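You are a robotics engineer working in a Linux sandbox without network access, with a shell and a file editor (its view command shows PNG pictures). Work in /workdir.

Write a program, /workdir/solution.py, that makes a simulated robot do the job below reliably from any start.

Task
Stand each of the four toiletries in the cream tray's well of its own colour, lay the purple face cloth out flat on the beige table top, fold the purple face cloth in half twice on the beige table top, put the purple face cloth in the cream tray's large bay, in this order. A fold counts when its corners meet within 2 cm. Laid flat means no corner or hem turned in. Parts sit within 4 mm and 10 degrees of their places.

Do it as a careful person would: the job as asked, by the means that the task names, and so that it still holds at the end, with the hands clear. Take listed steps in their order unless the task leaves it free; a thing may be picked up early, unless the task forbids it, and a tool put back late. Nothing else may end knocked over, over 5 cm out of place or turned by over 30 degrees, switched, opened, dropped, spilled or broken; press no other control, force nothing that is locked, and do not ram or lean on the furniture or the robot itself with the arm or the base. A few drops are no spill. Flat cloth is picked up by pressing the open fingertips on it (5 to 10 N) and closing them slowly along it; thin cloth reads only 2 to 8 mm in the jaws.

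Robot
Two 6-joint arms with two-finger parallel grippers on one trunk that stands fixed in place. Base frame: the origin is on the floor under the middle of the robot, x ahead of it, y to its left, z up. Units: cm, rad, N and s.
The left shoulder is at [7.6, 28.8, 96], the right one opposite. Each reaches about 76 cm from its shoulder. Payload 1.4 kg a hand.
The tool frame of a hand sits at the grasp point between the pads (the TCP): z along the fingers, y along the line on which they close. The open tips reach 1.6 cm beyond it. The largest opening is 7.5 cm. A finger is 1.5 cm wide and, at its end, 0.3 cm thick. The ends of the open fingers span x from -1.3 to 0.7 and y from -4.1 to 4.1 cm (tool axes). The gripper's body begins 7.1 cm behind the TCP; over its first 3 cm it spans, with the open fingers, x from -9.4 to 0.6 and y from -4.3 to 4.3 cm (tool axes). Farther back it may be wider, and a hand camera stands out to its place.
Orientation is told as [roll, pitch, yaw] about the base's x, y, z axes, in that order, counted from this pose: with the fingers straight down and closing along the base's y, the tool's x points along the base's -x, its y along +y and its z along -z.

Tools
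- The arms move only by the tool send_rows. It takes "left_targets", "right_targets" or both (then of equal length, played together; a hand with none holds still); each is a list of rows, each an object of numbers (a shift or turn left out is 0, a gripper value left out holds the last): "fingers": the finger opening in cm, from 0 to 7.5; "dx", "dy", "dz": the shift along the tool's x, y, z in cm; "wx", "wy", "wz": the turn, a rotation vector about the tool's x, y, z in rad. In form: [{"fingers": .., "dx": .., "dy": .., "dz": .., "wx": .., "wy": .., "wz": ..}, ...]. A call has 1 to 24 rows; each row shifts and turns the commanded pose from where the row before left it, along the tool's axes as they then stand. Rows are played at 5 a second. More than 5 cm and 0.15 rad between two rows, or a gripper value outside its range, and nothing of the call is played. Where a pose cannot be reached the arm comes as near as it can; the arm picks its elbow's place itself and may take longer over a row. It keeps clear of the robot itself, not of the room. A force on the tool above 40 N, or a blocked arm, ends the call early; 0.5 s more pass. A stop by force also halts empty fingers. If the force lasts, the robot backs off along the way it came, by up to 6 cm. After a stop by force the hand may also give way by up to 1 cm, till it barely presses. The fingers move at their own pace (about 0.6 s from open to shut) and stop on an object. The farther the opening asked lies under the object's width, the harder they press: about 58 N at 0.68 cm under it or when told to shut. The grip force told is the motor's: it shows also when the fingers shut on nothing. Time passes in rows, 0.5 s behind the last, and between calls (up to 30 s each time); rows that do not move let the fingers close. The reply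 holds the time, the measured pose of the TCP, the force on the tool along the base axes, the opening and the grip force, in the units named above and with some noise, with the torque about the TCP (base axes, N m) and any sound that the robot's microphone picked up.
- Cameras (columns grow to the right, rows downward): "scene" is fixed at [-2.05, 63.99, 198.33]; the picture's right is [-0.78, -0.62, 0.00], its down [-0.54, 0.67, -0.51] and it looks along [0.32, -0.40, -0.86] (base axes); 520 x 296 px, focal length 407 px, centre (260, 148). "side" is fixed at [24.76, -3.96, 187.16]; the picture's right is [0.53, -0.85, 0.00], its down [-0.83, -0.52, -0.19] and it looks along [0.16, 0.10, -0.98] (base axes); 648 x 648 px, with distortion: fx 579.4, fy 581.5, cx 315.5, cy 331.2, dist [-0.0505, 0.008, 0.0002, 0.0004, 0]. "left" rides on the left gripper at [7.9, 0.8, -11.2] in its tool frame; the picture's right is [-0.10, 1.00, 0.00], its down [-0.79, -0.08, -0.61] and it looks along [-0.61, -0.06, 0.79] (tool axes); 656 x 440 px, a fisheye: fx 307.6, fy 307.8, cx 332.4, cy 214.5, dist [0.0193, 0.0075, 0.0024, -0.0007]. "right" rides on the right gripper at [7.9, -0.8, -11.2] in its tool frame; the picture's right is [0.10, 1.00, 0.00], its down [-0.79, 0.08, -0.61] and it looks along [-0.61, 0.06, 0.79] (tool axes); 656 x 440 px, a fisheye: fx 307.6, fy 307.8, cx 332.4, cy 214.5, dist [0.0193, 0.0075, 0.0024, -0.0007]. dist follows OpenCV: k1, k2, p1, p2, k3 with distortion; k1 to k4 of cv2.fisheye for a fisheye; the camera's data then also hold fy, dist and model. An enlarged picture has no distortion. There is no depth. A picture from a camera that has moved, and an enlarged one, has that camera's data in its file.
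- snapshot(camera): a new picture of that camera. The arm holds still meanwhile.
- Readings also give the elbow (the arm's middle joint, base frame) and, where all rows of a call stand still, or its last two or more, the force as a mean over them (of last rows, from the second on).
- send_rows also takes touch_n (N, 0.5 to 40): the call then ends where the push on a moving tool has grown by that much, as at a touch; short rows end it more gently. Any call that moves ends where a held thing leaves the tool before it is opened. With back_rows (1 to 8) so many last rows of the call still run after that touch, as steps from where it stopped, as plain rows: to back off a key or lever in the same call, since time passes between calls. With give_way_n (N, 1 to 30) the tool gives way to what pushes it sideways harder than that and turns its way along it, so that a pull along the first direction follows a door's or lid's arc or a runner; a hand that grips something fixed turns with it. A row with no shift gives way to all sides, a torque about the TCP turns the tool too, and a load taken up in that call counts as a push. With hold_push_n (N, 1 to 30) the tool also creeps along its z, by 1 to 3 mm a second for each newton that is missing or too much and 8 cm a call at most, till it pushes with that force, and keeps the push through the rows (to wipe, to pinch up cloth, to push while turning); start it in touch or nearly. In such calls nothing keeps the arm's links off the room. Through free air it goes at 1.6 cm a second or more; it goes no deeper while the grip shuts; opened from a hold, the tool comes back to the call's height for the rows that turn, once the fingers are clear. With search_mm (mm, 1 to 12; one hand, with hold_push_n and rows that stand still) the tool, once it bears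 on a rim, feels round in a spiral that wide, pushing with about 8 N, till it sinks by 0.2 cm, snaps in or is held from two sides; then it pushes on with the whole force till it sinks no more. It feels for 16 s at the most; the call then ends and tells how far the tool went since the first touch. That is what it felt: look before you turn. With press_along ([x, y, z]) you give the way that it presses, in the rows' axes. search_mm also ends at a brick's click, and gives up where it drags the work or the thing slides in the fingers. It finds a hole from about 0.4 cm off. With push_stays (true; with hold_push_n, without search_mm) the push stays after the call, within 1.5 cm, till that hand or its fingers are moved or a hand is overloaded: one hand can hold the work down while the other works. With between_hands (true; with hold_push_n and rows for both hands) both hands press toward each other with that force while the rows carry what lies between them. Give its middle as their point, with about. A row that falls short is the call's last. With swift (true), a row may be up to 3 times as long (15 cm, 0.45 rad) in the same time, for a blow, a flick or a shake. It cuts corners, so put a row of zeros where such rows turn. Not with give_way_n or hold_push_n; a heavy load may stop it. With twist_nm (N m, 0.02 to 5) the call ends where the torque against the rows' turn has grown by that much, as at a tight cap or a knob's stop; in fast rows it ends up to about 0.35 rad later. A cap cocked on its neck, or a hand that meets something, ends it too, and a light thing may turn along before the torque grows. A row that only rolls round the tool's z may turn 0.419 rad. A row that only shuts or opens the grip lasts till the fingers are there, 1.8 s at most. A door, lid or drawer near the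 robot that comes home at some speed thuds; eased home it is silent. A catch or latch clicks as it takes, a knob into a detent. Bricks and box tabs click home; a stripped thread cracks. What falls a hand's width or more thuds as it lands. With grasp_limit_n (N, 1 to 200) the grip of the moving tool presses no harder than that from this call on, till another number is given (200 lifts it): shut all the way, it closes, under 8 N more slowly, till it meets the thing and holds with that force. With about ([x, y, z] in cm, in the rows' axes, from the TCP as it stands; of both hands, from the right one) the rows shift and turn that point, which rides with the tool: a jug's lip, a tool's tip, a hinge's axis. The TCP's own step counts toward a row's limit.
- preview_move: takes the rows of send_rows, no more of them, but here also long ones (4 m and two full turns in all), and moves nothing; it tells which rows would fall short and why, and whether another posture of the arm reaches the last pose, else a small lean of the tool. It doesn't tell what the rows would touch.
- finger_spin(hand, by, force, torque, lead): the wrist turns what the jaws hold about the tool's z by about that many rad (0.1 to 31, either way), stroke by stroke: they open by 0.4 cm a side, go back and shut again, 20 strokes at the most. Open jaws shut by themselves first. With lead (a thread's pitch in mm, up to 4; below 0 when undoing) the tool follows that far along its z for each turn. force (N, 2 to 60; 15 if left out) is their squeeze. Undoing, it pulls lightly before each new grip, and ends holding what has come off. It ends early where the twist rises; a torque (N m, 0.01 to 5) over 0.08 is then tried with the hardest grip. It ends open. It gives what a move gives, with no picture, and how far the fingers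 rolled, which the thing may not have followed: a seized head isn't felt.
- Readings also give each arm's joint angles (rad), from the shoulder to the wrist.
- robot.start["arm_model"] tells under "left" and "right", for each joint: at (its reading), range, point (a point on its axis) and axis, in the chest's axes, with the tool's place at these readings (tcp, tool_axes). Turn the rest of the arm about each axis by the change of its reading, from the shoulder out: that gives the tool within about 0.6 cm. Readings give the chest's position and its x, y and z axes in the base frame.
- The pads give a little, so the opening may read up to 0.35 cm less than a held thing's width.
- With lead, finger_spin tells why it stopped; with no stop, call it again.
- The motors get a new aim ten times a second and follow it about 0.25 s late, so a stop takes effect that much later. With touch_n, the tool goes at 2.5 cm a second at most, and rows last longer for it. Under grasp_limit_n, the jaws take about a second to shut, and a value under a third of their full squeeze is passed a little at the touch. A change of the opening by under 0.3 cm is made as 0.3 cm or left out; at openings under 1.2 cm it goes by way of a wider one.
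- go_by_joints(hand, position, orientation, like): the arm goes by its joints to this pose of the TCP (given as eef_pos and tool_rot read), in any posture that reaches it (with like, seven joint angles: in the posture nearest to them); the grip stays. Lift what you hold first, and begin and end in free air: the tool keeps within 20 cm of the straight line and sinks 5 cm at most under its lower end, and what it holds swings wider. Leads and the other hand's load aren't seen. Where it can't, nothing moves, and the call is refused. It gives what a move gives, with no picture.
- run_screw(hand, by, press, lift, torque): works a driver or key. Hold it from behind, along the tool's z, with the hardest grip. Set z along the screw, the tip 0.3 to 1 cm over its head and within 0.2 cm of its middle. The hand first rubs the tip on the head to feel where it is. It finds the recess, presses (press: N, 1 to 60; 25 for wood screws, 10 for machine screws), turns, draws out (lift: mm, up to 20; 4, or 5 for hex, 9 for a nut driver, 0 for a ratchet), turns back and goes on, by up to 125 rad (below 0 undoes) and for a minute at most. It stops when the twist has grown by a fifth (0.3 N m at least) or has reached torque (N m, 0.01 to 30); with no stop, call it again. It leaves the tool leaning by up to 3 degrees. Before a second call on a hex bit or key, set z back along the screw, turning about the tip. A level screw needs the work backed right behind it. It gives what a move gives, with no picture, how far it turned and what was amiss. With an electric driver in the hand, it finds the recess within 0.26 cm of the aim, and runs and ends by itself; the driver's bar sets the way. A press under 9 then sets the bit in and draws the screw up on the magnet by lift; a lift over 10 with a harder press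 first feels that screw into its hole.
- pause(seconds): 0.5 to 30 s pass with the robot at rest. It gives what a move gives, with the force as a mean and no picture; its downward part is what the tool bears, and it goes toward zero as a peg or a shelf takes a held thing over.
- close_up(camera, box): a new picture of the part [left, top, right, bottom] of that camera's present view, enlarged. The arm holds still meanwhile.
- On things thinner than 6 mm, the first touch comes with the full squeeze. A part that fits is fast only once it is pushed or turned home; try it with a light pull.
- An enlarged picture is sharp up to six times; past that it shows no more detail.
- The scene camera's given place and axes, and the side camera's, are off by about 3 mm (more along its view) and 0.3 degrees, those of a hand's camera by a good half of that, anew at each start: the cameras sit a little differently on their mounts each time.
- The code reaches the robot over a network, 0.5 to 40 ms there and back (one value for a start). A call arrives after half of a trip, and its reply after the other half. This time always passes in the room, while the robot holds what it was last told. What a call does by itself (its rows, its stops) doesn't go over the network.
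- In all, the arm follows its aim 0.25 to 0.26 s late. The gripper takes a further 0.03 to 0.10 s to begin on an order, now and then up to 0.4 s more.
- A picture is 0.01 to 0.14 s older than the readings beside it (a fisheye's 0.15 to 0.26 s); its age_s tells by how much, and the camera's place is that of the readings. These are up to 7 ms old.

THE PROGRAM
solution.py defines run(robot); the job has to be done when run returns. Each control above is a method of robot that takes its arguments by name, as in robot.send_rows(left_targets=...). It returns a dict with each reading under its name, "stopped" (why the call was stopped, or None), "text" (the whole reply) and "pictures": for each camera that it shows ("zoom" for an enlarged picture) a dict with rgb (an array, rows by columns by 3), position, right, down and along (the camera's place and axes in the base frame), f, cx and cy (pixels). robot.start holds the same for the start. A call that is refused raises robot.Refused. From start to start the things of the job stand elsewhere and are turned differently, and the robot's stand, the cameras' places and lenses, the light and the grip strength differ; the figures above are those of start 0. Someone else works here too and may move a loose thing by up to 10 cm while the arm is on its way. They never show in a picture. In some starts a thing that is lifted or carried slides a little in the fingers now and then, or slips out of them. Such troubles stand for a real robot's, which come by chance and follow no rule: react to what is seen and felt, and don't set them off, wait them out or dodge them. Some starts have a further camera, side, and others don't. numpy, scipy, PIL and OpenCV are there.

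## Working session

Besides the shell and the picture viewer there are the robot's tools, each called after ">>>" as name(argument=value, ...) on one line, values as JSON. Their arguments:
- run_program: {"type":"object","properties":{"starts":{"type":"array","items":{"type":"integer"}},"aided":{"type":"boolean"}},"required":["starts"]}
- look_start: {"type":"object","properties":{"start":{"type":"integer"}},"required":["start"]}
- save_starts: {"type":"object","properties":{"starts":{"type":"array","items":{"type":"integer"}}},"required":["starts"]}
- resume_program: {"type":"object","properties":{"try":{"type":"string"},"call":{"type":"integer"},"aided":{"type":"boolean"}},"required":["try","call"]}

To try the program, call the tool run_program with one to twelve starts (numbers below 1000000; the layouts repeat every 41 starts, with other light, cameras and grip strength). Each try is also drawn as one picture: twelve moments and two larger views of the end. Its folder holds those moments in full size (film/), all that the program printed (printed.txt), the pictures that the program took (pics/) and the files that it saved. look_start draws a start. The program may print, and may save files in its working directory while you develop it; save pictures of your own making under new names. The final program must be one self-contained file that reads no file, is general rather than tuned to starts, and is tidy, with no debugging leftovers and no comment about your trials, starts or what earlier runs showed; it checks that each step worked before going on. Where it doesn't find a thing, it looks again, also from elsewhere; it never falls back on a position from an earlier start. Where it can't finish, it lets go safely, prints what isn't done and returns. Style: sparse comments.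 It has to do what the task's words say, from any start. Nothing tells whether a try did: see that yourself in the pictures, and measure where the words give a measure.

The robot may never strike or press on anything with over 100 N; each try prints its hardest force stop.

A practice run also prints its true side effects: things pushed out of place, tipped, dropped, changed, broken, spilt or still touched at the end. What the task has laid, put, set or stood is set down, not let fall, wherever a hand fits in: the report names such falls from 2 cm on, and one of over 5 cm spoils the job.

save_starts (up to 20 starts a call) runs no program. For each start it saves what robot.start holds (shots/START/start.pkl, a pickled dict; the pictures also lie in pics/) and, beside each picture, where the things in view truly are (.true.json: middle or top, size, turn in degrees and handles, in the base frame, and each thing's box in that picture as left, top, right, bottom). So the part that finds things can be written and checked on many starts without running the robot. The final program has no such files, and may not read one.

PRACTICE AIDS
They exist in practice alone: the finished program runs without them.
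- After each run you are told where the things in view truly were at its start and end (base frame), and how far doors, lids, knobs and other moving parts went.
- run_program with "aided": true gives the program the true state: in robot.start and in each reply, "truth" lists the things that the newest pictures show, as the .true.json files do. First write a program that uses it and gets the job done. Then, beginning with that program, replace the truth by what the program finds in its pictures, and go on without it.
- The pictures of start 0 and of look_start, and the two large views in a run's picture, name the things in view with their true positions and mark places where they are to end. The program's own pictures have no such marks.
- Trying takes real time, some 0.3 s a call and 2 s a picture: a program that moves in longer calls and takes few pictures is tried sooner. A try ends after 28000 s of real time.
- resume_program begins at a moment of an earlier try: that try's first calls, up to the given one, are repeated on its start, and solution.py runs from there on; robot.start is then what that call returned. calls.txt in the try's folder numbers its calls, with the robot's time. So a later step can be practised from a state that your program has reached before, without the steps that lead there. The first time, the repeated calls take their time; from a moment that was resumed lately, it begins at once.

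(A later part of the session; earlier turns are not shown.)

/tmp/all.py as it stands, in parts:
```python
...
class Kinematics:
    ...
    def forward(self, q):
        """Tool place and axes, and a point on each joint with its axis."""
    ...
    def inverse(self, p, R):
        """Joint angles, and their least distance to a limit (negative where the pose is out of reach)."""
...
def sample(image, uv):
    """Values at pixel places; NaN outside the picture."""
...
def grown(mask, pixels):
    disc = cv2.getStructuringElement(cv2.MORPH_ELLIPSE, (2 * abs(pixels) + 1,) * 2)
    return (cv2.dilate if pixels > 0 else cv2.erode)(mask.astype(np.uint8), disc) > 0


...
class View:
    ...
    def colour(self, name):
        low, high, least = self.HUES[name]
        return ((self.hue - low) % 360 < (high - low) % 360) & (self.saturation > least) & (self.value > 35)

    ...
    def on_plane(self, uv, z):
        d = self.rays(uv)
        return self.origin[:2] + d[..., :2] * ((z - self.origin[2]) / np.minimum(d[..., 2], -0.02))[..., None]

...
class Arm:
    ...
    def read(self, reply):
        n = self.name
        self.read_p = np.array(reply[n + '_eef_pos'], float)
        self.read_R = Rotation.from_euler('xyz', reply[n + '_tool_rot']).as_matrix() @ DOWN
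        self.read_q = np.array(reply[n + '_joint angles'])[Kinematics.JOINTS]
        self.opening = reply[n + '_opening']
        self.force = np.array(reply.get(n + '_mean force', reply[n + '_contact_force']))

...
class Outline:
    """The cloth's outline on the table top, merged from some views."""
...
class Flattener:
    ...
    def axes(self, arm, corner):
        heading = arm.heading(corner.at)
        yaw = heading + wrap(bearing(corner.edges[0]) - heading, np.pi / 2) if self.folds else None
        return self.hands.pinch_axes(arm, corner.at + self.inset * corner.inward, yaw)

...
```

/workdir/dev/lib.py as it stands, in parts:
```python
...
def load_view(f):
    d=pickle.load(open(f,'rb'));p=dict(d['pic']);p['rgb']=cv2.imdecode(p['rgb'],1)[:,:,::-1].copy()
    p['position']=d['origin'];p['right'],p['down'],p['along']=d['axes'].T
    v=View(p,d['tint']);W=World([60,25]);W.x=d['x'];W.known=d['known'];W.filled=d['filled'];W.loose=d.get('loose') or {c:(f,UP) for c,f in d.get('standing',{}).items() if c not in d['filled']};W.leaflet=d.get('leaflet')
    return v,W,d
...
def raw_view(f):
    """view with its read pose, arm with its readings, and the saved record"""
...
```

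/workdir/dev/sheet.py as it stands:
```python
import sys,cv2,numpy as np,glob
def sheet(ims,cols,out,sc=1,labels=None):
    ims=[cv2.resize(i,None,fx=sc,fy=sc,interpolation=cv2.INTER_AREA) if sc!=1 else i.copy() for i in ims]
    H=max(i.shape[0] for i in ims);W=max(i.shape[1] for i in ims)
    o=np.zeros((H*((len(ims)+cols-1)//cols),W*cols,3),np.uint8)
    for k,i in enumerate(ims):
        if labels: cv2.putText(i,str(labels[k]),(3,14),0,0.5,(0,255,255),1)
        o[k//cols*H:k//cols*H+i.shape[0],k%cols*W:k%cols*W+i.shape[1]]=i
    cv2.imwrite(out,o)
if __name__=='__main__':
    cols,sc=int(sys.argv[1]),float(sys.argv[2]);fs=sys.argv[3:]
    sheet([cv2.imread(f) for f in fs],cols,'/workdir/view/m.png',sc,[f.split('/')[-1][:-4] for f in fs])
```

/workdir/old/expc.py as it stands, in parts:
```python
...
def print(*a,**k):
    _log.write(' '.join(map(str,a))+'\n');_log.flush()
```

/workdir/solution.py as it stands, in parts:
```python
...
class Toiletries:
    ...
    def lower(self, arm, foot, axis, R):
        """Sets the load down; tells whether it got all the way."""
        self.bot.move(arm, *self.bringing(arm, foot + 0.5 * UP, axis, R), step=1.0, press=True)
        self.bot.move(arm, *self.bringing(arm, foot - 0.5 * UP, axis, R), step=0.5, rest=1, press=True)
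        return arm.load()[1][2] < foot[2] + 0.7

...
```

View /workdir/view/m.png

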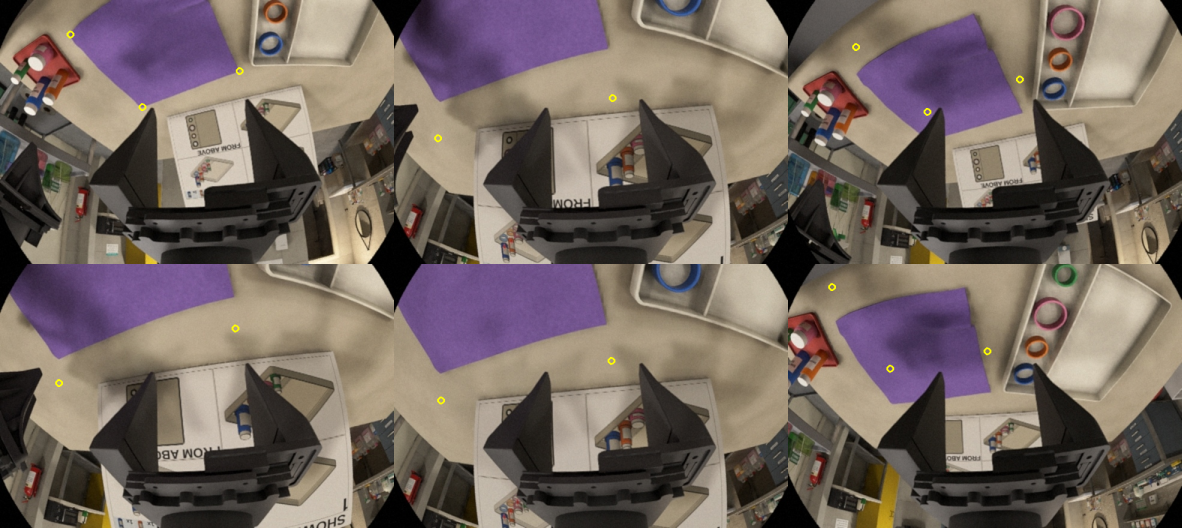

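```bash
cd /workdir; grep -H "shift None None" runs/07[0-3]*/log.txt runs/06[5-9]*/log.txt | cut -c1-120 | head -40; cat > dev/t2.py <<'E'
from lib import *
from scipy.optimize import least_squares
run='/workdir/runs/073_start362'
for n,prev in ((18,16),(20,18),(22,20),(28,None),(31,None)):
    v,arm,W,d=raw_view(f'{run}/v{n:03d}.pkl')
    C=np.array(d['T']['purple face cloth']['own_corners'])
    v0,_,_=load_view(f'{run}/v016.pkl'); v1,_,_=load_view(f'{run}/v017.pkl')
    ring=Outline([v0,v1],C[:,:2].mean(0)).ring
    m=v.colour('purple').astype(np.uint8)
    cs=max(cv2.findContours(m,cv2.RETR_EXTERNAL,cv2.CHAIN_APPROX_NONE)[0],key=len)[:,0].astype(float)
    cs=cs[(cs[:,1]>3)&(cs[:,0]>3)&(sample(grown(v.hidden,4),cs)<.5)][::4]
    from scipy.spatial import cKDTree
    tree=cKDTree(ring); o0,a0=v.origin.copy(),v.axes.copy(); p0,R0=d['pose']; q0=arm.kin.inverse(p0,R0)[0]
    def res(dq):
        p,R=arm.kin.forward(q0+dq)[:2]; pp,RR=arm.kin.forward(q0)[:2]
        v.origin=p+R@RR.T@(o0-pp); v.axes=R@RR.T@a0
        return np.r_[tree.query(v.on_plane(cs,74.3))[0],dq*2]
    best=min((least_squares(res,np.array([0,a,b,c,0,0.]),loss='soft_l1',f_scale=.3) for a in (-.15,0,.15) for b in (-.15,0,.15) for c in (-.2,0,.2)),key=lambda r:r.cost)
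    print(n,'q',np.degrees(q0),'dq',np.degrees(best.x),best.cost/len(cs), arm.kin.forward(q0+best.x)[0])
E
cd dev; OMP_NUM_THREADS=1 python3 t2.py
```

```text
runs/071_start280/log.txt:220.7  close left 17 shift None None true 13.85
runs/071_start282/log.txt:170.4  close left 14 shift None None true 5.49
runs/073_start362/log.txt: 84.5  close left 7 shift None None true 0.3
runs/073_start362/log.txt: 92.2  close left 9 shift None None true 3.19
runs/073_start362/log.txt:120.8  close left 12 shift None None true 0.28
runs/073_start362/log.txt:147.7  close left 15 shift None None true 8.51
runs/068_start164/log.txt:480.1  close right 25 shift None None true 16.28
runs/068_start164/log.txt:545.6  close right 32 shift None None true 15.56
runs/068_start188/log.txt:1155.3  close left 9 shift None None true 7.84
runs/068_start188/log.txt:1169.5  close right 12 shift None None true 9.97
runs/068_start188/log.txt:1182.3  close right 15 shift None None true 10.08
runs/068_start188/log.txt:1201.6  close left 17 shift None None true 10.72
runs/069_start239/log.txt: 96.6  close left 8 shift None None true 0.53
runs/069_start239/log.txt:133.9  close left 10 shift None None true 0.5
runs/069_start239/log.txt:146.1  close left 11 shift None None true 0.57
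runs/069_start239/log.txt:221.4  close left 19 shift None None true 10.59
18 q [-1.1  58.3  55.9  68.12 89.76 -0.29] dq [ 1.71 30.75  0.66 -5.84 -0.44  0.56] 0.0020266382038829495 [38.04 29.45 60.42]
20 q [ -1.58 -20.47 116.12  62.74  85.16 -12.73] dq [-2.    0.4  10.1  -4.74 -0.26 -1.75] 0.01415480718509988 [26.58 30.92 95.42]
22 q [ 2.04 51.9  60.49 62.27 89.84 -0.27] dq [ -1.88  28.94  -2.72 -15.5   -0.05  -0.97] 0.0026305472814668086 [48.12 29.92 62.27]
28 q [-1.27 55.53 58.93 66.96 89.68 -0.39] dq [ 2.1  33.19  1.87 -4.42 -0.53  0.81] 0.0020693347433606026 [35.5  29.3  60.48]
31 q [ -7.31 -17.88 114.17  63.27  88.42  -3.75] dq [-1.25  0.42 10.74 -3.23 -0.61 -1.5 ] 0.014309462404518868 [25.98 32.78 95.14]
```

```bash
cd /workdir; grep -n -B3 -A2 "meet the other\|blocked" runs/073_start363/log.txt | cut -c1-250 | head -50; grep -n -B3 -A1 "blocked" runs/073_start340/log.txt | cut -c1-250 | head -12; cat runs/073_start362/pics/058_left.json | head -c 700; sed -n 1,39p src/x_trace.py | cut -c1-220
```

```text
95-117.1   send 67 [('l', 2, [43.72, 17.23, 75.76], 0.62, [-2.0, -0.0, 11.0]), ('r', 2, [43.26, -8.32, 75.77], 0.8, [-2.0, -1.0, 8.0])] 
96-117.1  PINCH [('l', 0.62, [0.2, 0.1, 74.2], [-2.0, -0.0, 11.0], -102, 0), ('r', 0.8, [-0.2, -0.0, 74.2], [-2.0, -1.0, 8.0], 78, 0)]
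97-117.1  MID [('l', 'aim', -0.52, 'tip', -0.31, -1.9, 0.62), ('r', 'aim', -0.48, 'tip', -0.66, 2.2, 0.8)] sides [24.81 24.53] z [74.6 74.5 74.9 74.3] view 23
98:121.0   send 68 [('l', 24, [26.54, 17.17, 93.61], 0.5, [4.0, -3.0, 2.0]), ('r', 24, [25.1, -8.31, 93.79], 0.75, [3.0, 3.0, 2.0])] row 17 (row 17: the arm would meet the other arm; short by 1.4 cm and 0.0 rad)
99:121.8   send 69 [('l', 9, [25.51, 17.34, 93.77], 0.5, [2.0, -2.0, 0.0]), ('r', 9, [25.01, -8.34, 93.91], 0.75, [1.0, 2.0, 1.0])] row 1 (row 1: the arm would meet the other arm; short by 0.4 cm and 0.0 rad)
100:122.5   send 70 [('l', 9, [25.51, 17.34, 93.76], 0.5, [1.0, -2.0, -0.0]), ('r', 9, [24.94, -8.52, 93.95], 0.75, [-0.0, -0.0, -2.0])] row 1 (row 1: the arm would meet the other arm; short by 0.6 cm and 0.017 rad)
101:123.3   send 71 [('l', 9, [25.5, 17.12, 93.7], 0.5, [-0.0, 0.0, -0.0]), ('r', 9, [25.03, -8.28, 93.89], 0.75, [0.0, 1.0, -0.0])] stopped in row 2 (left hand): the arm was blocked (arm near the other arm); the commanded pose is now the meas
102:123.3 TROUBLE 71 stopped with the cloth: stopped in row 2 (left hand): the arm was blocked (arm near the other arm); the commanded pose is now the measured one 
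103-125.2   send 72 [('l', 7, [31.04, 17.09, 77.86], 0.5, [-5.0, 2.0, 2.0]), ('r', 7, [30.89, -8.22, 77.88], 0.75, [-3.0, -2.0, 4.0])] 
104-126.8   send 73 [('l', 2, [31.21, 16.94, 77.91], 3.5, [-0.0, -0.0, 0.0]), ('r', 2, [30.98, -8.23, 77.89], 3.45, [-0.0, 1.0, 2.0])] 
89-109.9 OUTLINE 10 seen 1.0 area 0.75 open 0.75 [[53.2, 2.0, 75.2], [24.0, 5.0, 74.4], [26.7, 20.7, 74.3], [48.2, 27.5, 75.6]] call 65
90-109.9 shape 65 [21.4  25.13 27.73 30.14] [2.01 1.   3.31 0.54] 0.75
91-109.9 STAGE 65 0 None 0 [15.9, 22.5, 26.0, 29.4, 32.4, 33.0] [[53.2, 2.0, 75.2], [24.0, 5.0, 74.4], [26.7, 20.7, 74.3], [48.2, 27.5, 75.6]]
92:112.7   send 66 [('l', 12, [29.2, 13.65, 91.25], 7.46, [2.0, -1.0, 0.0]), ('r', 12, [40.75, 4.77, 91.02], 7.5, [4.0, 3.0, 0.0])] stopped in row 8 (right hand): the arm was blocked; the commanded pose is now the measured one
93:112.7 TROUBLE 66 stopped on the way: stopped in row 8 (right hand): the arm was blocked; the commanded pose is now the measured one 
94-118.5   send 67 [('l', 24, [16.4, 46.09, 98.93], 7.46, [0.0, 1.0, -0.0]), ('r', 24, [18.07, -39.21, 98.96], 7.5, [0.0, -1.0, -0.0])] 
{"position": [21.88, 30.63, 109.66], "right": [0.2846, 0.9586, 0.0088], "down": [0.6043, -0.1866, 0.7746], "along": [0.7442, -0.2151, -0.6324], "f": 307.6, "cx": 332.4, "cy": 214.5, "fy": 307.8, "dist": [0.0193, 0.0075, 0.0024, -0.0007], "model": "fisheye", "age_s": 0.194}

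import pickle, time, traceback
_log = open('log.txt', 'w') if __name__ != '__main__' else None
_S = dict(t=0, n=0, T={}, t0=time.time(), calls=0)
np.set_printoptions(suppress=True, linewidth=200, precision=2)
NAMES = dict(blue='shower gel bottle', orange='shampoo bottle', pink='hand cream jar', green='deodorant stick')


def say(*a):
    _log.write('%5.1f ' % _S['t'] + ' '.join(str(round(x, 2) if isinstance(x, float) else x) for x in a) + '\n'); _log.flush()


def spy(robot):
    for name in ('send_rows', 'snapshot', 'pause', 'close_up'):
        def wrapped(_f=getattr(robot, name), **k):
            r = _f(**k); _S['calls'] += 1
            for t in r.get('truth', []): _S['T'][t['name']] = t
            _S['t'] = r.get('time_s', _S['t'])
            return r
        setattr(robot, name, wrapped)
    for t in robot.start.get('truth', []): _S['T'][t['name']] = t


def draw(o,C=None,size=300,half=24,marks=()):
    g=np.stack(np.meshgrid(np.linspace(half,-half,size),np.linspace(half,-half,size)),-1)[...,::-1]+o.centre
    im=np.zeros((size,size,3))
    for v in o.views[::-1]:
        s=v.at(v.raw,lifted(g,74.3));ok=np.isfinite(s[...,0])&((v.at(v.hidden,lifted(g,74.3))<.5)|(im.sum(2)==0));im[ok]=s[ok]
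    im=im.astype(np.uint8).copy();px=lambda p:tuple(((half-(np.array(p)[:2]-o.centre))[::-1]*size/2/half).astype(int).tolist())
    for p,s in zip(o.ring[::3],o.seen[::3]):im[min(max(px(p)[1],0),size-1),min(max(px(p)[0],0),size-1)]=(0,255,0) if s else (255,0,0)
    for c in o.corners:cv2.circle(im,px(c.at),3,(0,255,255),1);cv2.putText(im,'%.0f'%(10*c.squareness),px(c.at-3*c.inward),0,.4,(0,0,0),1)
    if C is not None:
        for i,p in enumerate(C):cv2.circle(im,px(p),2,(255,255,0),-1);cv2.putText(im,str(i),px(np.array(p[:2])+[.5,-.7]),0,.35,(255,255,0),1)
    for p in marks:cv2.drawMarker(im,px(p),(255,0,0),1,8,1)
    return im


def corners():
```

```bash
cd /workdir; cat dev/fakecloth.py; head -50 src/a_geo.py
```

```text
src=open('/workdir/dev/fake.py').read().split("if __name__")
exec(src[0])
RealOutline=Outline
class FO:
    found=True
    def __init__(s,P):
        P=np.array(P,float);s.ring=np.concatenate([np.linspace(a,b,int(norm(b-a)/.2),endpoint=False) for a,b in zip(P,np.roll(P,-1,0))]);s.seen=np.ones(len(s.ring),bool);s.centre=P.mean(0);s.area=cv2.contourArea(P.astype(np.float32))
        s.corners=[Corner(s.ring,s.seen,norm(s.ring-p).argmin(),.2) for p in P]
    nearest=Outline.nearest;box=Outline.box
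def fsetup(k):
    rb,bot,l=setup(k);W=bot.world;W.loose={};W.filled=set(TOILETRIES);W.berth=0.5
    bot.look=lambda a:V;bot.enlarge=lambda *a:V
    send=bot.send
    def s2(rows,**k):
        for r in rows.values():
            for x in r:
                if x.get('fingers')==0:x['fingers']=1.0
        return send(rows,**k)
    bot.send=s2
    bot.play({bot.left:[(np.array([26,36,98.]),tool(0.))],bot.right:[(np.array([20,-30,98.]),tool(0.))]})
    return rb,bot,l
hem_shift=lambda *a:0.0
hem_and_fold=lambda *a:None
Folder.pinch_middle=lambda s,sp,*a:s.hands.close_on(sp,s.WIDE)
if __name__=='__main__':
  for k in map(int,sys.argv[1:]) if sys.argv[1:] else range(41):
    rb,bot,l=fsetup(k);W=bot.world;C=np.array(l['cloth'])[:,:2];cl=Cloth(bot,C.mean(0));t0=time.time()
    out=['%.1f'%best_place(bot,W.pose('red'))[0]]
    def wrapm(obj,name,tag):
        f=getattr(obj,name)
        def g(*a):
            out.append(tag(*a));return f(*a)
        setattr(obj,name,g)
    lean=lambda R:'%d'%np.degrees(np.arccos(min(1,-R[2,2])))
    wrapm(cl.tray,'slide',lambda g:'slide%s'%(g-W.pose('red'))[:2].round())
    wrapm(cl.flattener,'spread',lambda *a:'spread');wrapm(cl.flattener,'draw_over',lambda *a:'draw'+'H'*int(a[2]))
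    wrapm(cl.folder,'first_fold',lambda g,c,e,s:'F1(%s x%.0f s%d)'%(','.join(lean(R) for _,R in g.values()),e[0],s))
    wrapm(cl.folder,'second_fold',lambda p:'F2(%s%s%+d)'%(p[1].name[0],lean(p[5]),p[3][1].round()))
    wrapm(cl.folder,'stow',lambda p:'stow(%s%s in%d body%d R%s c%.1f)'%(p[1].name[0],lean(p[4]),np.degrees(bearing(p[3])),np.degrees(bearing(p[6])),lean(p[7]),p[0]))
    try:
        cl.tray.make_room(FO([C[3],C[2],C[1],C[0]+[0,6]]));p=best_place(bot,W.pose('red'))[1]
        cl.tray.make_room(FO(np.array([[-1,-1],[1,-1],[1,1],[-1,1]])*14.75+p))
    except Trouble as e:out.append('TROUBLE '+str(e))
    cl.tray.slides=9
    room,p=best_place(bot,W.pose('red'));out.append('%.1f'%room);h=14.75
    sq=np.array([[-1,-1],[1,-1],[1,1],[-1,1]])
    def shapes():
        yield [C[3],C[2],C[1],C[0]+[0,6]]
        yield np.array([[2,14],[-1,-14],[16,-14],[20,0]])+p
        yield np.array([[-1,-1],[1,-1],[1,.8],[-.5,1]])*h+p
        yield sq*h+p
        yield sq*[7.55,15.5]+cl.open_corners.mean(0)+[7.4,0] if len(cl.open_corners) else sq*h+p
        yield sq*7.8+cl.open_corners[0]+[7.8,-7.8*np.sign(cl.open_corners[0][1]-p[1])] if len(cl.open_corners) else sq*h+p
        yield placed(W.pose('kit'),sq*7.8+[BAY_X,0])
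    for P in shapes():
        o=FO(P);Outline=lambda *a,**k:o
        try:
            cl.centre=o.centre
            if cl.step():out.append('DONE')
        except Trouble as e:out.append('TROUBLE '+str(e))
    try:
        for _ in range(2):cl.tray.put_back()
        bot.park(*bot.arms)
    except Trouble as e:out.append('TROUBLE '+str(e))
    print(k,p,*out,round(rb.t),'%.0fs'%(time.time()-t0),flush=True)
"""Packs the shower kit: four toiletries into their wells, then the face cloth flat, folded twice and into the bay."""
import collections
import itertools
import math

import cv2
import numpy as np
from scipy import ndimage
from scipy.spatial.transform import Rotation

TABLE_Z = 74.0
TABLE_SIZE = np.array([80.0, 122.0])
FLOOR_Z = 74.4
RIM_Z = 77.4
RING_Z = 76.15
KIT_HALF = np.array([14.5, 16.0])
BAY_X = -4.3
BAY_HALF = np.array([9.6, 15.4])
WELL_X = 10.0
RED_HALF = 8.0
LEAFLET_HALF = np.array([9.7, 21.0])
LEAFLET_HEIGHT = 26.5
LEAFLET_SLOPE = 0.48
CLOTH_SIDE = 29.5
PLATE = (17.0, 47.0, 85.0)  # the robot's stand reaches this far ahead, aside and up

# colour: radius, height, place of its well across the cream tray
TOILETRIES = {'pink': (2.5, 5.0, -3.85), 'green': (1.4, 7.4, -11.55),
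              'orange': (1.75, 9.9, 3.85), 'blue': (2.1, 10.9, 11.55)}

DOWN = np.diag([-1.0, 1.0, -1.0])
UP = np.array([0.0, 0.0, 1.0])
TIP = np.array([-0.3, 0.0, 1.6])
CAMERA = np.array([7.9, 0.0, -11.2])
rad = np.radians


def norm(v):
    return np.linalg.norm(v, axis=-1)


def unit(v):
    v = np.asarray(v, float)
    return v / (norm(v)[..., None] + 1e-12)


def wrap(angle, period=2 * np.pi):
    return (angle + period / 2) % period - period / 2
```

```bash
cd /workdir; cat > dev/t3.py <<'E'
import glob,re,ast,collections
rows=[]
for f in sorted(glob.glob('/workdir/runs/07[0-3]*/log.txt')+glob.glob('/workdir/runs/06[7-9]*/log.txt')):
    L=open(f).read().split('\n')
    for i,l in enumerate(L):
        if ' MID ' in l and i and 'PINCH' in L[i-1] and i+1<len(L) and ' send ' in L[i+1]:
            p=ast.literal_eval(L[i-1].split('PINCH ')[1])
            if len(p)<2: continue
            s=L[i+1]; m=ast.literal_eval(s[s.index('[('):s.index(')]')+2])
            if m[0][2][2]<85: continue
            rows.append((p[0][4]>0,p[1][4]>0,p[0][5],p[1][5],round(m[0][2][0]),round(m[1][2][0]),round((m[0][2][1]+m[1][2][1])/2),round(m[0][2][1]-m[1][2][1],1),'OTHER' if 'other' in s else s[s.index(')]')+2:][:30],f[14:26]))
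print(collections.Counter((r[0],r[1],r[8]) for r in rows))
for r in sorted(rows):
    if (not r[0] and r[1]) or r[8].strip(): print(r)
E
python3 dev/t3.py
```

```text
Counter({(False, True, ' '): 15, (False, False, ' '): 12, (False, False, 'OTHER'): 4, (False, True, 'OTHER'): 3, (False, True, ' row 9 (row 9: joint 4 at its '): 2, (False, False, ' row 9 (row 9: joint 4 at its '): 2, (True, True, ' '): 1})
(False, False, 0, 0, 27, 25, 7, 25.6, 'OTHER', '072_start310')
(False, False, 0, 0, 27, 26, 6, 26.4, 'OTHER', '072_start310')
(False, False, 0, 0, 30, 29, 5, 25.8, 'OTHER', '068_start193')
(False, False, 0, 0, 31, 30, 7, 26.0, 'OTHER', '072_start310')
(False, False, 0, 0, 43, 45, -7, 25.5, ' row 9 (row 9: joint 4 at its ', '071_start282')
(False, False, 0, 0, 44, 44, -8, 26.0, ' row 9 (row 9: joint 4 at its ', '073_start356')
(False, True, 0, 0, 25, 25, 0, 25.7, ' ', '071_start252')
(False, True, 0, 0, 25, 25, 2, 25.7, ' ', '071_start257')
(False, True, 0, 0, 25, 25, 2, 25.8, ' ', '072_start307')
(False, True, 0, 0, 25, 25, 2, 25.9, ' ', '073_start339')
(False, True, 0, 0, 25, 25, 5, 25.9, ' ', '072_start309')
(False, True, 0, 0, 25, 25, 6, 25.6, ' ', '071_start279')
(False, True, 0, 0, 25, 25, 6, 25.9, ' ', '073_start361')
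(False, True, 0, 0, 25, 25, 7, 26.1, ' ', '071_start277')
(False, True, 0, 0, 25, 25, 8, 26.4, ' ', '071_start277')
(False, True, 0, 0, 26, 27, -4, 25.6, 'OTHER', '068_start169')
(False, True, 0, 0, 27, 25, 4, 25.5, 'OTHER', '073_start363')
(False, True, 0, 0, 27, 26, 5, 25.8, ' ', '067_start76/')
(False, True, 0, 0, 27, 27, 2, 25.4, ' ', '068_start171')
(False, True, 0, 0, 27, 27, 5, 25.7, ' ', '068_start197')
(False, True, 0, 0, 28, 28, 1, 25.8, 'OTHER', '072_start305')
(False, True, 0, 0, 45, 43, 8, 25.9, ' row 9 (row 9: joint 4 at its ', '073_start359')
(False, True, 0, 15, 25, 25, 13, 25.9, ' ', '071_start258')
(False, True, 0, 15, 25, 25, 13, 26.4, ' ', '073_start357')
(False, True, 5, 0, 26, 27, -9, 25.6, ' ', '068_start204')
(False, True, 10, 5, 42, 42, -7, 25.5, ' row 9 (row 9: joint 4 at its ', '068_start164')
```

```bash
cd /workdir; for r in 072_start310 068_start193 068_start169 072_start305; do echo == $r; grep -A4 " MID " runs/$r/log.txt | grep -A3 "other" | cut -c1-260 | grep -v "^--" | head -8; done; sed -n 50,166p src/a_geo.py | grep -n -A75 "class Kin"
```

```text
== 072_start310
398.9   send 233 [('l', 24, [26.82, 19.32, 93.77], 0.44, [2.0, -1.0, -0.0]), ('r', 24, [25.37, -6.29, 93.76], 0.67, [2.0, 3.0, 2.0])] row 18 (row 18: the arm would meet the other arm; short by 1.4 cm and 0.0 rad)
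399.9   send 234 [('l', 9, [26.24, 19.41, 93.83], 0.44, [1.0, -1.0, 1.0]), ('r', 9, [25.08, -6.51, 93.86], 0.67, [5.0, 6.0, 2.0])] row 1 (row 1: the arm would meet the other arm; short by 1.5 cm and 0.017 rad)
401.1   send 235 [('l', 9, [25.42, 19.52, 93.84], 0.44, [2.0, -4.0, 1.0]), ('r', 9, [25.05, -6.61, 93.95], 0.67, [1.0, 2.0, 1.0])] row 1 (row 1: the arm would meet the other arm; short by 0.3 cm and 0.0 rad)
403.7   send 236 [('l', 9, [25.07, 19.56, 93.92], 0.44, [2.0, -1.0, 0.0]), ('r', 9, [24.97, -6.55, 94.01], 0.67, [-0.0, 0.0, 0.0])] 
494.8  MID [('l', 'aim', -1.0, 'tip', -0.79, -1.3, 7.46), ('r', 'aim', -0.68, 'tip', -1.08, 1.8, 7.5)] sides [29.4 29.4] z [74.3 74.3 74.3 74.7] view 66
509.3   send 281 [('l', 24, [30.82, 19.53, 93.52], 0.42, [1.0, 1.0, -0.0]), ('r', 24, [30.28, -6.49, 93.64], 0.67, [4.0, 5.0, 1.0])] row 15 (row 15: the arm would meet the other arm; short by 1.4 cm and 0.0 rad)
512.9   send 282 [('l', 11, [25.38, 19.59, 93.78], 0.42, [2.0, -1.0, 0.0]), ('r', 11, [24.88, -6.64, 94.1], 0.67, [2.0, 2.0, 0.0])] 
516.9   send 283 [('l', 16, [45.8, 19.34, 77.97], 0.42, [-4.0, 0.0, -0.0]), ('r', 16, [45.23, -6.9, 78.04], 0.67, [-3.0, -1.0, 1.0])] 
== 068_start193
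766.2   send 393 [('l', 19, [29.71, 17.75, 92.84], 0.54, [3.0, -2.0, 1.0]), ('r', 19, [29.04, -8.03, 92.91], 0.39, [6.0, 4.0, 0.0])] row 15 (row 15: the arm would meet the other arm; short by 0.8 cm and 0.0 rad)
767.3   send 394 [('l', 5, [29.29, 17.76, 92.9], 0.54, [1.0, -0.0, 0.0]), ('r', 5, [27.93, -7.99, 92.82], 0.39, [0.0, 2.0, -1.0])] row 1 (row 1: the arm would meet the other arm; short by 1.2 cm and 0.0 rad)
768.3   send 395 [('l', 5, [28.85, 17.73, 92.96], 0.54, [1.0, -2.0, -0.0]), ('r', 5, [27.23, -8.17, 93.0], 0.39, [2.0, 2.0, 0.0])] row 1 (row 1: the arm would meet the other arm; short by 1.0 cm and 0.0 rad)
769.3   send 396 [('l', 4, [28.04, 17.89, 93.01], 0.54, [2.0, -2.0, 0.0]), ('r', 4, [26.49, -7.96, 93.07], 0.39, [2.0, 2.0, -0.0])] row 1 (row 1: the arm would meet the other arm; short by 1.5 cm and 0.0 rad)
== 068_start169
442.9   send 250 [('l', 21, [25.61, 8.72, 92.89], 0.36, [4.0, -4.0, 1.0]), ('r', 21, [27.26, -16.9, 92.84], 0.55, [2.0, -0.0, 0.0])] row 17 (row 17: the arm would meet the other arm; short by 1.5 cm and 0.0 rad)
443.8   send 251 [('l', 5, [23.64, 9.05, 93.08], 0.36, [2.0, -3.0, 0.0]), ('r', 5, [25.42, -17.03, 92.98], 0.55, [2.0, 2.0, 1.0])] row 2 (row 2: the arm would meet the other arm; short by 1.9 cm and 0.0 rad)
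444.6   send 252 [('l', 4, [23.41, 8.99, 93.13], 0.36, [0.0, 0.0, 0.0]), ('r', 4, [24.57, -16.99, 93.01], 0.55, [2.0, 1.0, 1.0])] row 1 (row 1: the arm would meet the other arm; short by 1.1 cm and 0.0 rad)
445.3   send 253 [('l', 4, [23.48, 9.02, 93.1], 0.36, [1.0, -2.0, 0.0]), ('r', 4, [24.56, -17.0, 93.0], 0.55, [1.0, 1.0, 0.0])] row 1 (row 1: the arm would meet the other arm; short by 1.0 cm and 0.0 rad)
== 072_start305
306.3   send 183 [('l', 24, [27.8, 14.14, 93.78], 0.54, [2.0, -2.0, 0.0]), ('r', 24, [27.5, -11.67, 93.6], 0.37, [3.0, 3.0, -1.0])] row 16 (row 16: the arm would meet the other arm; short by 0.5 cm and 0.0 rad)
307.4   send 184 [('l', 10, [27.16, 14.06, 93.8], 0.54, [4.0, -3.0, 1.0]), ('r', 10, [26.17, -11.74, 93.76], 0.37, [4.0, 4.0, -0.0])] row 1 (row 1: the arm would meet the other arm; short by 0.8 cm and 0.0 rad)
308.5   send 185 [('l', 9, [26.7, 14.01, 93.8], 0.54, [1.0, -2.0, 0.0]), ('r', 9, [25.08, -12.05, 93.91], 0.37, [4.0, 6.0, 1.0])] row 1 (row 1: the arm would meet the other arm; short by 1.6 cm and 0.0 rad)
309.5   send 186 [('l', 9, [25.56, 13.98, 93.86], 0.54, [2.0, -3.0, 0.0]), ('r', 9, [25.06, -12.2, 93.89], 0.37, [2.0, 5.0, 0.0])] row 1 (row 1: the arm would meet the other arm; short by 0.5 cm and 0.0 rad)
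71:class Kinematics:
72-    JOINTS = [0, 1, 3, 4, 5, 6]
73-
74-    def __init__(self, model, chest):
75-        j = self.JOINTS
76-        self.at, self.range = np.array(model['at'])[j], np.array(model['range'])[j]
77-        self.point = np.array(model['point'])[j] + chest
78-        self.axis = unit(np.array(model['axis'])[j])
79-        self.tcp = np.array(model['tcp']) + chest
80-        self.axes = Rotation.from_matrix(np.array(model['tool_axes']).T).as_matrix()
81-        self.base = self.point[0][:2]
82-
83-    def forward(self, q):
84-        """Tool place and axes, and a point on each joint with its axis."""
85-        steps = turn((q - self.at)[..., None] * self.axis)
86-        R, t = np.broadcast_to(np.eye(3), q.shape[:-1] + (3, 3)), np.zeros(q.shape[:-1] + (3,))
87-        points, axes = [], []
88-        for j, (p, a) in enumerate(zip(self.point, self.axis)):
89-            points.append(R @ p + t)
90-            axes.append(R @ a)
91-            R = R @ steps[..., j, :, :]
92-            t = points[-1] - R @ p
93-        return R @ self.tcp + t, R @ self.axes, np.stack(points, -2), np.stack(axes, -2)
94-
95-    def inverse(self, p, R):
96-        """Joint angles, and their least distance to a limit (negative where the pose is out of reach)."""
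97-        p, R = np.broadcast_arrays(np.asarray(p, float)[..., None], R)
98-        p = p[..., 0]
99-        heading = bearing(p[..., :2] - 4 * R[..., :2, 0] - 14 * R[..., :2, 2] - self.base)
100-        q = np.tile(self.at, heading.shape + (1,))
101-        q[..., 0] = heading * self.axis[0, 2]
102-        q[..., 1:4] = 0.7, 1.5, 0.7
103-        q[..., 5] = wrap(bearing(R[..., 1]) - np.pi / 2 - heading) * self.axis[5, 2]
104-        q, error = self.refine(p, R, q, 16)
105-        margin = np.minimum(q - self.range[:, 0], self.range[:, 1] - q).min(-1)
106-        return q, np.where(error < 0.05, margin, -1.0)
107-
108-    def refine(self, p, R, q, rounds):
109-        for _ in range(rounds):
110-            pp, RR, points, axes = self.forward(q)
111-            e = np.concatenate([p - pp, 20 * rotvec(R @ flipped(RR))], -1)
112-            if np.abs(e).max() < 0.02:
113-                break
114-            Jt = np.concatenate([np.cross(axes, pp[..., None, :] - points), 20 * axes], -1)
115-            dq = np.linalg.solve(Jt @ flipped(Jt) + 0.3 * np.eye(6), Jt @ e[..., None])[..., 0]
116-            q = q + dq * np.minimum(1, 0.5 / (np.abs(dq).max(-1, keepdims=True) + 1e-9))
117-        return q, np.abs(e).max(-1)
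```

```bash
cd /workdir; grep -n "z=\|Outline(" dev/f6.py | cut -c1-200; for d in old/src_ctx15* old/src_ctx16* old/src_ctx17*; do echo $d $(grep -h "stops = ((0" $d/j_cloth.py); done; python3 dev/story.py 072_start300 073_start338 | cut -c1-200 | head -70
```

```text
old/src_ctx15
old/src_ctx16a
old/src_ctx17a
start300 B@254.0 |257 o1:0.4 f0/N rim T(the fingers missed the red tray) |278 o3:0.4 f0/N rim |302 o5:0.4 f0/N Pr0.36 |327 o7:0.66 f0/N Pl0.44,r0.77 sprF |363 o10:0.9 f0/N Pl0.0,r0.37 Pl0.65 sprF |410

start338 |20 o1:0.4 f0/N Pl0.38,r0.61 sprF |56 o4:0.95 f0/N Pl0.23,r0.38 sprT |83 o7:0.91 f0/N Pl0.23,r0.38 T(the cloth has left the fingers) |105 o10:0.3 f0/N Pl0.34 |124 o12:0.42 f0/N Pl0.82,r0.69 s
```

```bash
cd /workdir; cat dev/f6.py | cut -c1-260; for r in 066 068 069 070 071 072 073; do d=$(ls -d runs/${r}_* | head -1); echo $r $(grep -h -A1 "stops = ((0" $d/solution.py | head -1); done; python3 dev/story.py 072_start300 073_start338
```

```text
"""carried stacks: silhouette features against the truth; landing place"""
import sys,re,ast
sys.path.insert(0,'/workdir/dev')
from lib import *
rows=[]
for f in sorted(sum([glob.glob('/workdir/runs/%s*/log.txt'%p) for p in sys.argv[1:]],[])):
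    d=f[:-7];k=None;carried=False;pose=None;kind='';last=''
    for l in open(f):
        if 'OUTLINE' in l:k=int(l.split()[2])
        if ' send ' in l: last=l
        if ' PLAN' in l: inward=np.array(re.findall(r'\[([^\[\]]*)\]',l)[-1].split(),float)
        if ' DOWN' in l: pose=np.array(ast.literal_eval(last[last.index('[('):last.index(')]')+2])[0][2])
        if ' DOWN' in l or ' HUNG' in l or ' laid' in l: carried=True
        if (' STACK' in l or ' FOLD 2' in l):
            if carried:
                o=pickle.load(open(d+'o%02d.pkl'%k,'rb'));C=np.array(o['T']['own_corners'])[:,:2]
                sp=max(norm(a-b) for a in C for b in C);cen=norm(C-C.mean(0)).max()
                r=o['ring'].astype(np.float32);_,size,ang=cv2.minAreaRect(r);ar=cv2.contourArea(r);hull=cv2.contourArea(cv2.convexHull(r))
                land=''
                if pose is not None and kind[:1]=='C':
                    O=Outline.__new__(Outline);O.ring=o['ring'];c,g=O.box();land='%s rot %.0f'%(within(np.r_[pose[:2],bearing(inward)],o['centre']).round(1),np.degrees(wrap(bearing(c[1]-c[0])-bearing(inward)-np.pi/4,np.pi/2)))
                rows.append((cen,'%s %-2s sp %4.1f cen %4.1f | box %4.1f %4.1f root %4.1f hull %4.1f chord %4.1f %s'%(d[-13:-1],kind,sp,cen,*sorted(size),ar**.5,hull**.5,norm(r[:,None]-r).max(),land)))
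            carried=False;pose=None;kind=l.split()[2] if ' STACK' in l else 'B'
for r in sorted(rows):print(r[1])
066
068
069
070
071
072 stops = ((0.2, TABLE_Z + length - 2.5), (0.45, TABLE_Z + length - 11.5), (0.74, 79.5), (0.96, 76), (1, 74.9))
073 stops = ((0.2, TABLE_Z + length - 2.5), (0.45, TABLE_Z + length - 11.5), (0.74, 79.5), (0.96, 76), (1, 74.9))
start300 B@254.0 |257 o1:0.4 f0/N rim T(the fingers missed the red tray) |278 o3:0.4 f0/N rim |302 o5:0.4 f0/N Pr0.36 |327 o7:0.66 f0/N Pl0.44,r0.77 sprF |363 o10:0.9 f0/N Pl0.0,r0.37 Pl0.65 sprF |410 o14:0.89 f0/N Pl0.27,r0.36 sprT |448 o17:0.89 f0/N Pl0.32,r0.77 sprF |483 o20:0.88 f0/N Pl0.26,r0.37 sprT |517 o23:0.91 f0/N Pl0.54 |551 o25:0.33 f0/N Pl0.46,r0.68 sprT |590 o28:0.72 f0/N Pl0.24,r0.26 T(the cloth has left the fingers) |609 o31:0.74 f0/N Pl0.36,r0.39 T(the cloth has left the fingers) |642 o34:0.74 f0/N Pr0.61 |669 o36:0.61 f0/N Pl0.54,r0.53 sprF 

start338 |20 o1:0.4 f0/N Pl0.38,r0.61 sprF |56 o4:0.95 f0/N Pl0.23,r0.38 sprT |83 o7:0.91 f0/N Pl0.23,r0.38 T(the cloth has left the fingers) |105 o10:0.3 f0/N Pl0.34 |124 o12:0.42 f0/N Pl0.82,r0.69 sprT |161 o15:0.54 f0/N Pl0.42,r0.38 sprF |190 o18:0.63 f0/N Pr0.44 
```

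```bash
cd /workdir; for r in 066 068 069 070 071; do d=$(ls -d runs/${r}_* | head -1); echo $r; sed -n '/def spread(self, away/,/hands.release(arms)/p' $d/solution.py | tail -7 | head -5; done 2>&1 | cut -c1-200; cat > dev/t4.py <<'E'
import glob,re,ast,sys
for f in sorted(sum([glob.glob('/workdir/runs/%s*/log.txt'%p) for p in sys.argv[1:]],[])):
    L=open(f).read().split('\n'); area=None
    for i,l in enumerate(L):
        if 'OUTLINE' in l: w=l.split(); area=w[6]; k0=w[2]
        if 'stretch' in l.lower() and 'stretch' not in L[i+2].lower():
            S=[ast.literal_eval(s[s.index('[('):s.index(')]')+2]) for s in L[i+1:i+5] if ' send ' in s]
            nxt=next((x.split() for x in L[i:] if 'OUTLINE' in x or 'TROUBLE' in x),None)
            if len(S)<3 or not nxt or nxt[1]=='TROUBLE':continue
            top=S[0][0][2];end=[s for s in S if s[0][2][2]<79]
            if not end: continue
            print(f[14:26],k0,area,'->',nxt[2],nxt[6],l.split()[-3:],'top %.0f z %.1f end %.0f D %.0f'%(top[0],top[2],end[0][0][2][0],abs(top[0]-end[0][0][2][0])),[a[3] for a in S[0]])
E
python3 dev/t4.py 068 069 071 072 073 | awk '$3>0.8'
```

```text
066
068
069
070
071
068_start166 20 0.94 -> 23 0.96 ['28.15', '26.1', 'True'] top 57 z 76.6 end 57 D 0 [0.34, 0.3]
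068_start166 23 0.96 -> 27 0.88 ['26.4', '24.82', 'False'] top 30 z 76.4 end 30 D 0 [0.5, 0.37]
068_start169 13 0.99 -> 16 0.91 ['26.99', '23.86', 'False'] top 30 z 76.2 end 30 D 0 [0.34, 0.56]
068_start169 16 0.91 -> 19 1.03 ['28.32', '26.87', 'True'] top 56 z 76.1 end 56 D 0 [0.36, 0.19]
068_start171 5 0.92 -> 8 1.02 ['28.94', '27.04', 'True'] top 58 z 76.5 end 58 D 0 [0.24, 0.35]
068_start188 29 0.92 -> 33 0.84 ['26.84', '24.21', 'False'] top 31 z 76.3 end 31 D 0 [0.38, 0.32]
069_start216 7 1.01 -> 10 1.03 ['28.35', '26.58', 'True'] top 57 z 76.4 end 57 D 0 [0.35, 0.23]
069_start217 10 0.96 -> 13 1.03 ['28.12', '26.02', 'True'] top 55 z 76.5 end 55 D 0 [0.39, 0.23]
069_start236 4 0.94 -> 7 1.02 ['27.53', '25.08', 'True'] top 56 z 76.5 end 56 D 0 [0.3, 0.38]
069_start238 14 0.91 -> 17 1.02 ['29.3', '27.76', 'True'] top 57 z 76.4 end 57 D 0 [0.23, 0.52]
069_start241 15 0.96 -> 18 1.03 ['28.4', '27.1', 'True'] top 57 z 76.2 end 57 D 0 [0.22, 0.26]
071_start256 8 0.9 -> 11 0.92 ['30.99', '28.12', 'True'] top 56 z 76.4 end 56 D 0 [0.23, 0.25]
071_start256 11 0.92 -> 14 0.96 ['28.71', '26.89', 'False'] top 30 z 76.3 end 30 D 0 [0.23, 0.35]
071_start256 14 0.96 -> 17 0.98 ['30.42', '27.76', 'True'] top 56 z 76.5 end 56 D 0 [0.23, 0.41]
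071_start275 10 0.94 -> 13 0.89 ['23.43', '20.65', 'False'] top 29 z 76.5 end 29 D 0 [0.35, 0.27]
071_start282 10 0.93 -> 13 0.79 ['28.14', '26.32', 'True'] top 57 z 76.4 end 57 D 0 [0.43, 0.46]
072_start300 10 0.92 -> 14 0.91 ['25.05', '23.47', 'False'] top 59 z 106.0 end 31 D 28 [0.39, 0.37]
072_start300 14 0.91 -> 17 0.91 ['28.77', '26.77', 'True'] top 27 z 107.0 end 57 D 30 [0.27, 0.36]
072_start300 17 0.91 -> 20 0.89 ['28.34', '25.8', 'False'] top 59 z 106.2 end 31 D 28 [0.27, 0.61]
072_start300 20 0.89 -> 23 0.91 ['28.49', '26.38', 'True'] top 27 z 107.3 end 57 D 30 [0.24, 0.36]
072_start301 9 0.99 -> 12 0.98 ['28.43', '26.17', 'True'] top 26 z 106.8 end 55 D 29 [0.41, 0.27]
072_start301 12 0.98 -> 15 0.96 ['28.22', '25.82', 'False'] top 57 z 106.2 end 29 D 28 [0.35, 0.3]
072_start301 15 0.96 -> 18 1.01 ['28.51', '26.21', 'True'] top 26 z 106.8 end 55 D 29 [0.24, 0.27]
072_start303 9 0.91 -> 12 1.02 ['28.5', '26.17', 'True'] top 27 z 106.9 end 56 D 30 [0.46, 0.21]
072_start303 14 0.85 -> 17 1.03 ['28.49', '26.03', 'True'] top 27 z 107.0 end 56 D 29 [0.48, 0.25]
072_start306 11 0.88 -> 14 0.99 ['26.79', '24.66', 'False'] top 59 z 107.1 end 29 D 29 [0.32, 0.23]
072_start309 5 0.82 -> 8 1.03 ['28.7', '27.38', 'True'] top 26 z 106.8 end 57 D 31 [0.34, 0.2]
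072_start310 16 0.95 -> 19 1.03 ['29.49', '27.13', 'True'] top 27 z 107.1 end 57 D 31 [0.36, 0.23]
073_start338 4 0.97 -> 7 0.93 ['28.75', '26.86', 'True'] top 27 z 107.1 end 56 D 29 [0.23, 0.38]
073_start356 7 0.92 -> 10 1.03 ['28.14', '25.74', 'True'] top 27 z 106.8 end 57 D 30 [0.26, 0.38]
073_start357 6 0.96 -> 9 1.03 ['28.04', '25.92', 'True'] top 26 z 106.7 end 55 D 30 [0.38, 0.24]
073_start359 4 0.9 -> 7 0.91 ['25.65', '24.01', 'False'] top 59 z 106.6 end 31 D 28 [0.35, 0.59]
073_start359 7 0.91 -> 10 1.02 ['27.49', '25.08', 'True'] top 26 z 106.8 end 57 D 31 [0.31, 0.39]
073_start361 4 0.84 -> 7 1.03 ['28.78', '27.16', 'True'] top 27 z 107.0 end 56 D 29 [0.23, 0.36]
073_start363 6 0.97 -> 9 1.03 ['27.84', '25.62', 'True'] top 26 z 106.8 end 57 D 31 [0.4, 0.35]
```

```bash
cd /workdir; python3 dev/sheet.py 6 0.7 runs/072_start300/c{10,14,17,20,23}_o.png runs/073_start338/c07_o.png runs/072_start301/c{09,12,15,18}_o.png runs/073_start338/c04_o.png runs/073_start362/c06_o.png; grep OUTLINE runs/072_start300/log.txt | cut -c1-200 | sed -n 4,14p
```

```text
297.1 OUTLINE 4 seen 0.85 area 0.39 open 0.4 [[66.6, -25.2, 74.3], [76.5, -19.3, 74.3], [59.3, -32.9, 74.3], [51.4, -24.8, 74.4]] call 188
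302.5 OUTLINE 5 seen 1.0 area 0.41 open 0.4 [[66.6, -25.2, 74.3], [76.5, -19.3, 74.3], [59.3, -32.9, 74.3], [51.4, -24.8, 74.4]] call 191
327.2 OUTLINE 7 seen 1.0 area 0.67 open 0.66 [[61.6, -9.7, 74.3], [71.3, -22.5, 74.3], [43.8, -15.1, 74.3], [46.1, 6.8, 74.7]] call 203
363.6 OUTLINE 10 seen 1.0 area 0.92 open 0.9 [[57.1, 3.6, 75.0], [57.4, -23.6, 74.3], [28.7, -23.0, 74.3], [29.7, 4.9, 74.7]] call 219
410.1 OUTLINE 14 seen 1.0 area 0.91 open 0.89 [[55.1, 8.2, 74.9], [56.0, -21.5, 74.3], [29.3, -20.6, 74.5], [27.5, 6.8, 74.4]] call 241
448.0 OUTLINE 17 seen 1.0 area 0.91 open 0.89 [[59.3, 6.6, 75.1], [59.4, -22.1, 74.3], [36.3, -22.7, 74.3], [35.9, 6.9, 74.3]] call 257
483.7 OUTLINE 20 seen 1.0 area 0.89 open 0.88 [[55.5, 7.1, 74.8], [55.8, -22.3, 74.3], [32.6, -21.6, 74.3], [33.4, 7.6, 74.3]] call 273
517.9 OUTLINE 23 seen 1.0 area 0.91 open 0.91 [[59.4, 6.7, 74.4], [59.4, -21.8, 74.3], [35.7, -22.1, 74.3], [33.9, 7.8, 74.3]] call 289
551.2 OUTLINE 25 seen 1.0 area 0.33 open 0.33 [[35.8, 4.5, 76.8], [44.1, -10.9, 74.3], [41.3, 4.2, 74.3], [33.3, -21.6, 77.1]] call 302
590.1 OUTLINE 28 seen 1.0 area 0.76 open 0.72 [[47.9, 0.0, 74.9], [48.9, 7.7, 74.3], [34.3, -13.6, 74.4], [60.8, -24.1, 74.3]] call 320
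609.3 OUTLINE 31 seen 1.0 area 0.78 open 0.74 [[47.3, -1.1, 74.9], [48.2, 7.4, 74.3], [33.7, -14.3, 74.3], [61.2, -24.3, 74.3]] call 332
```

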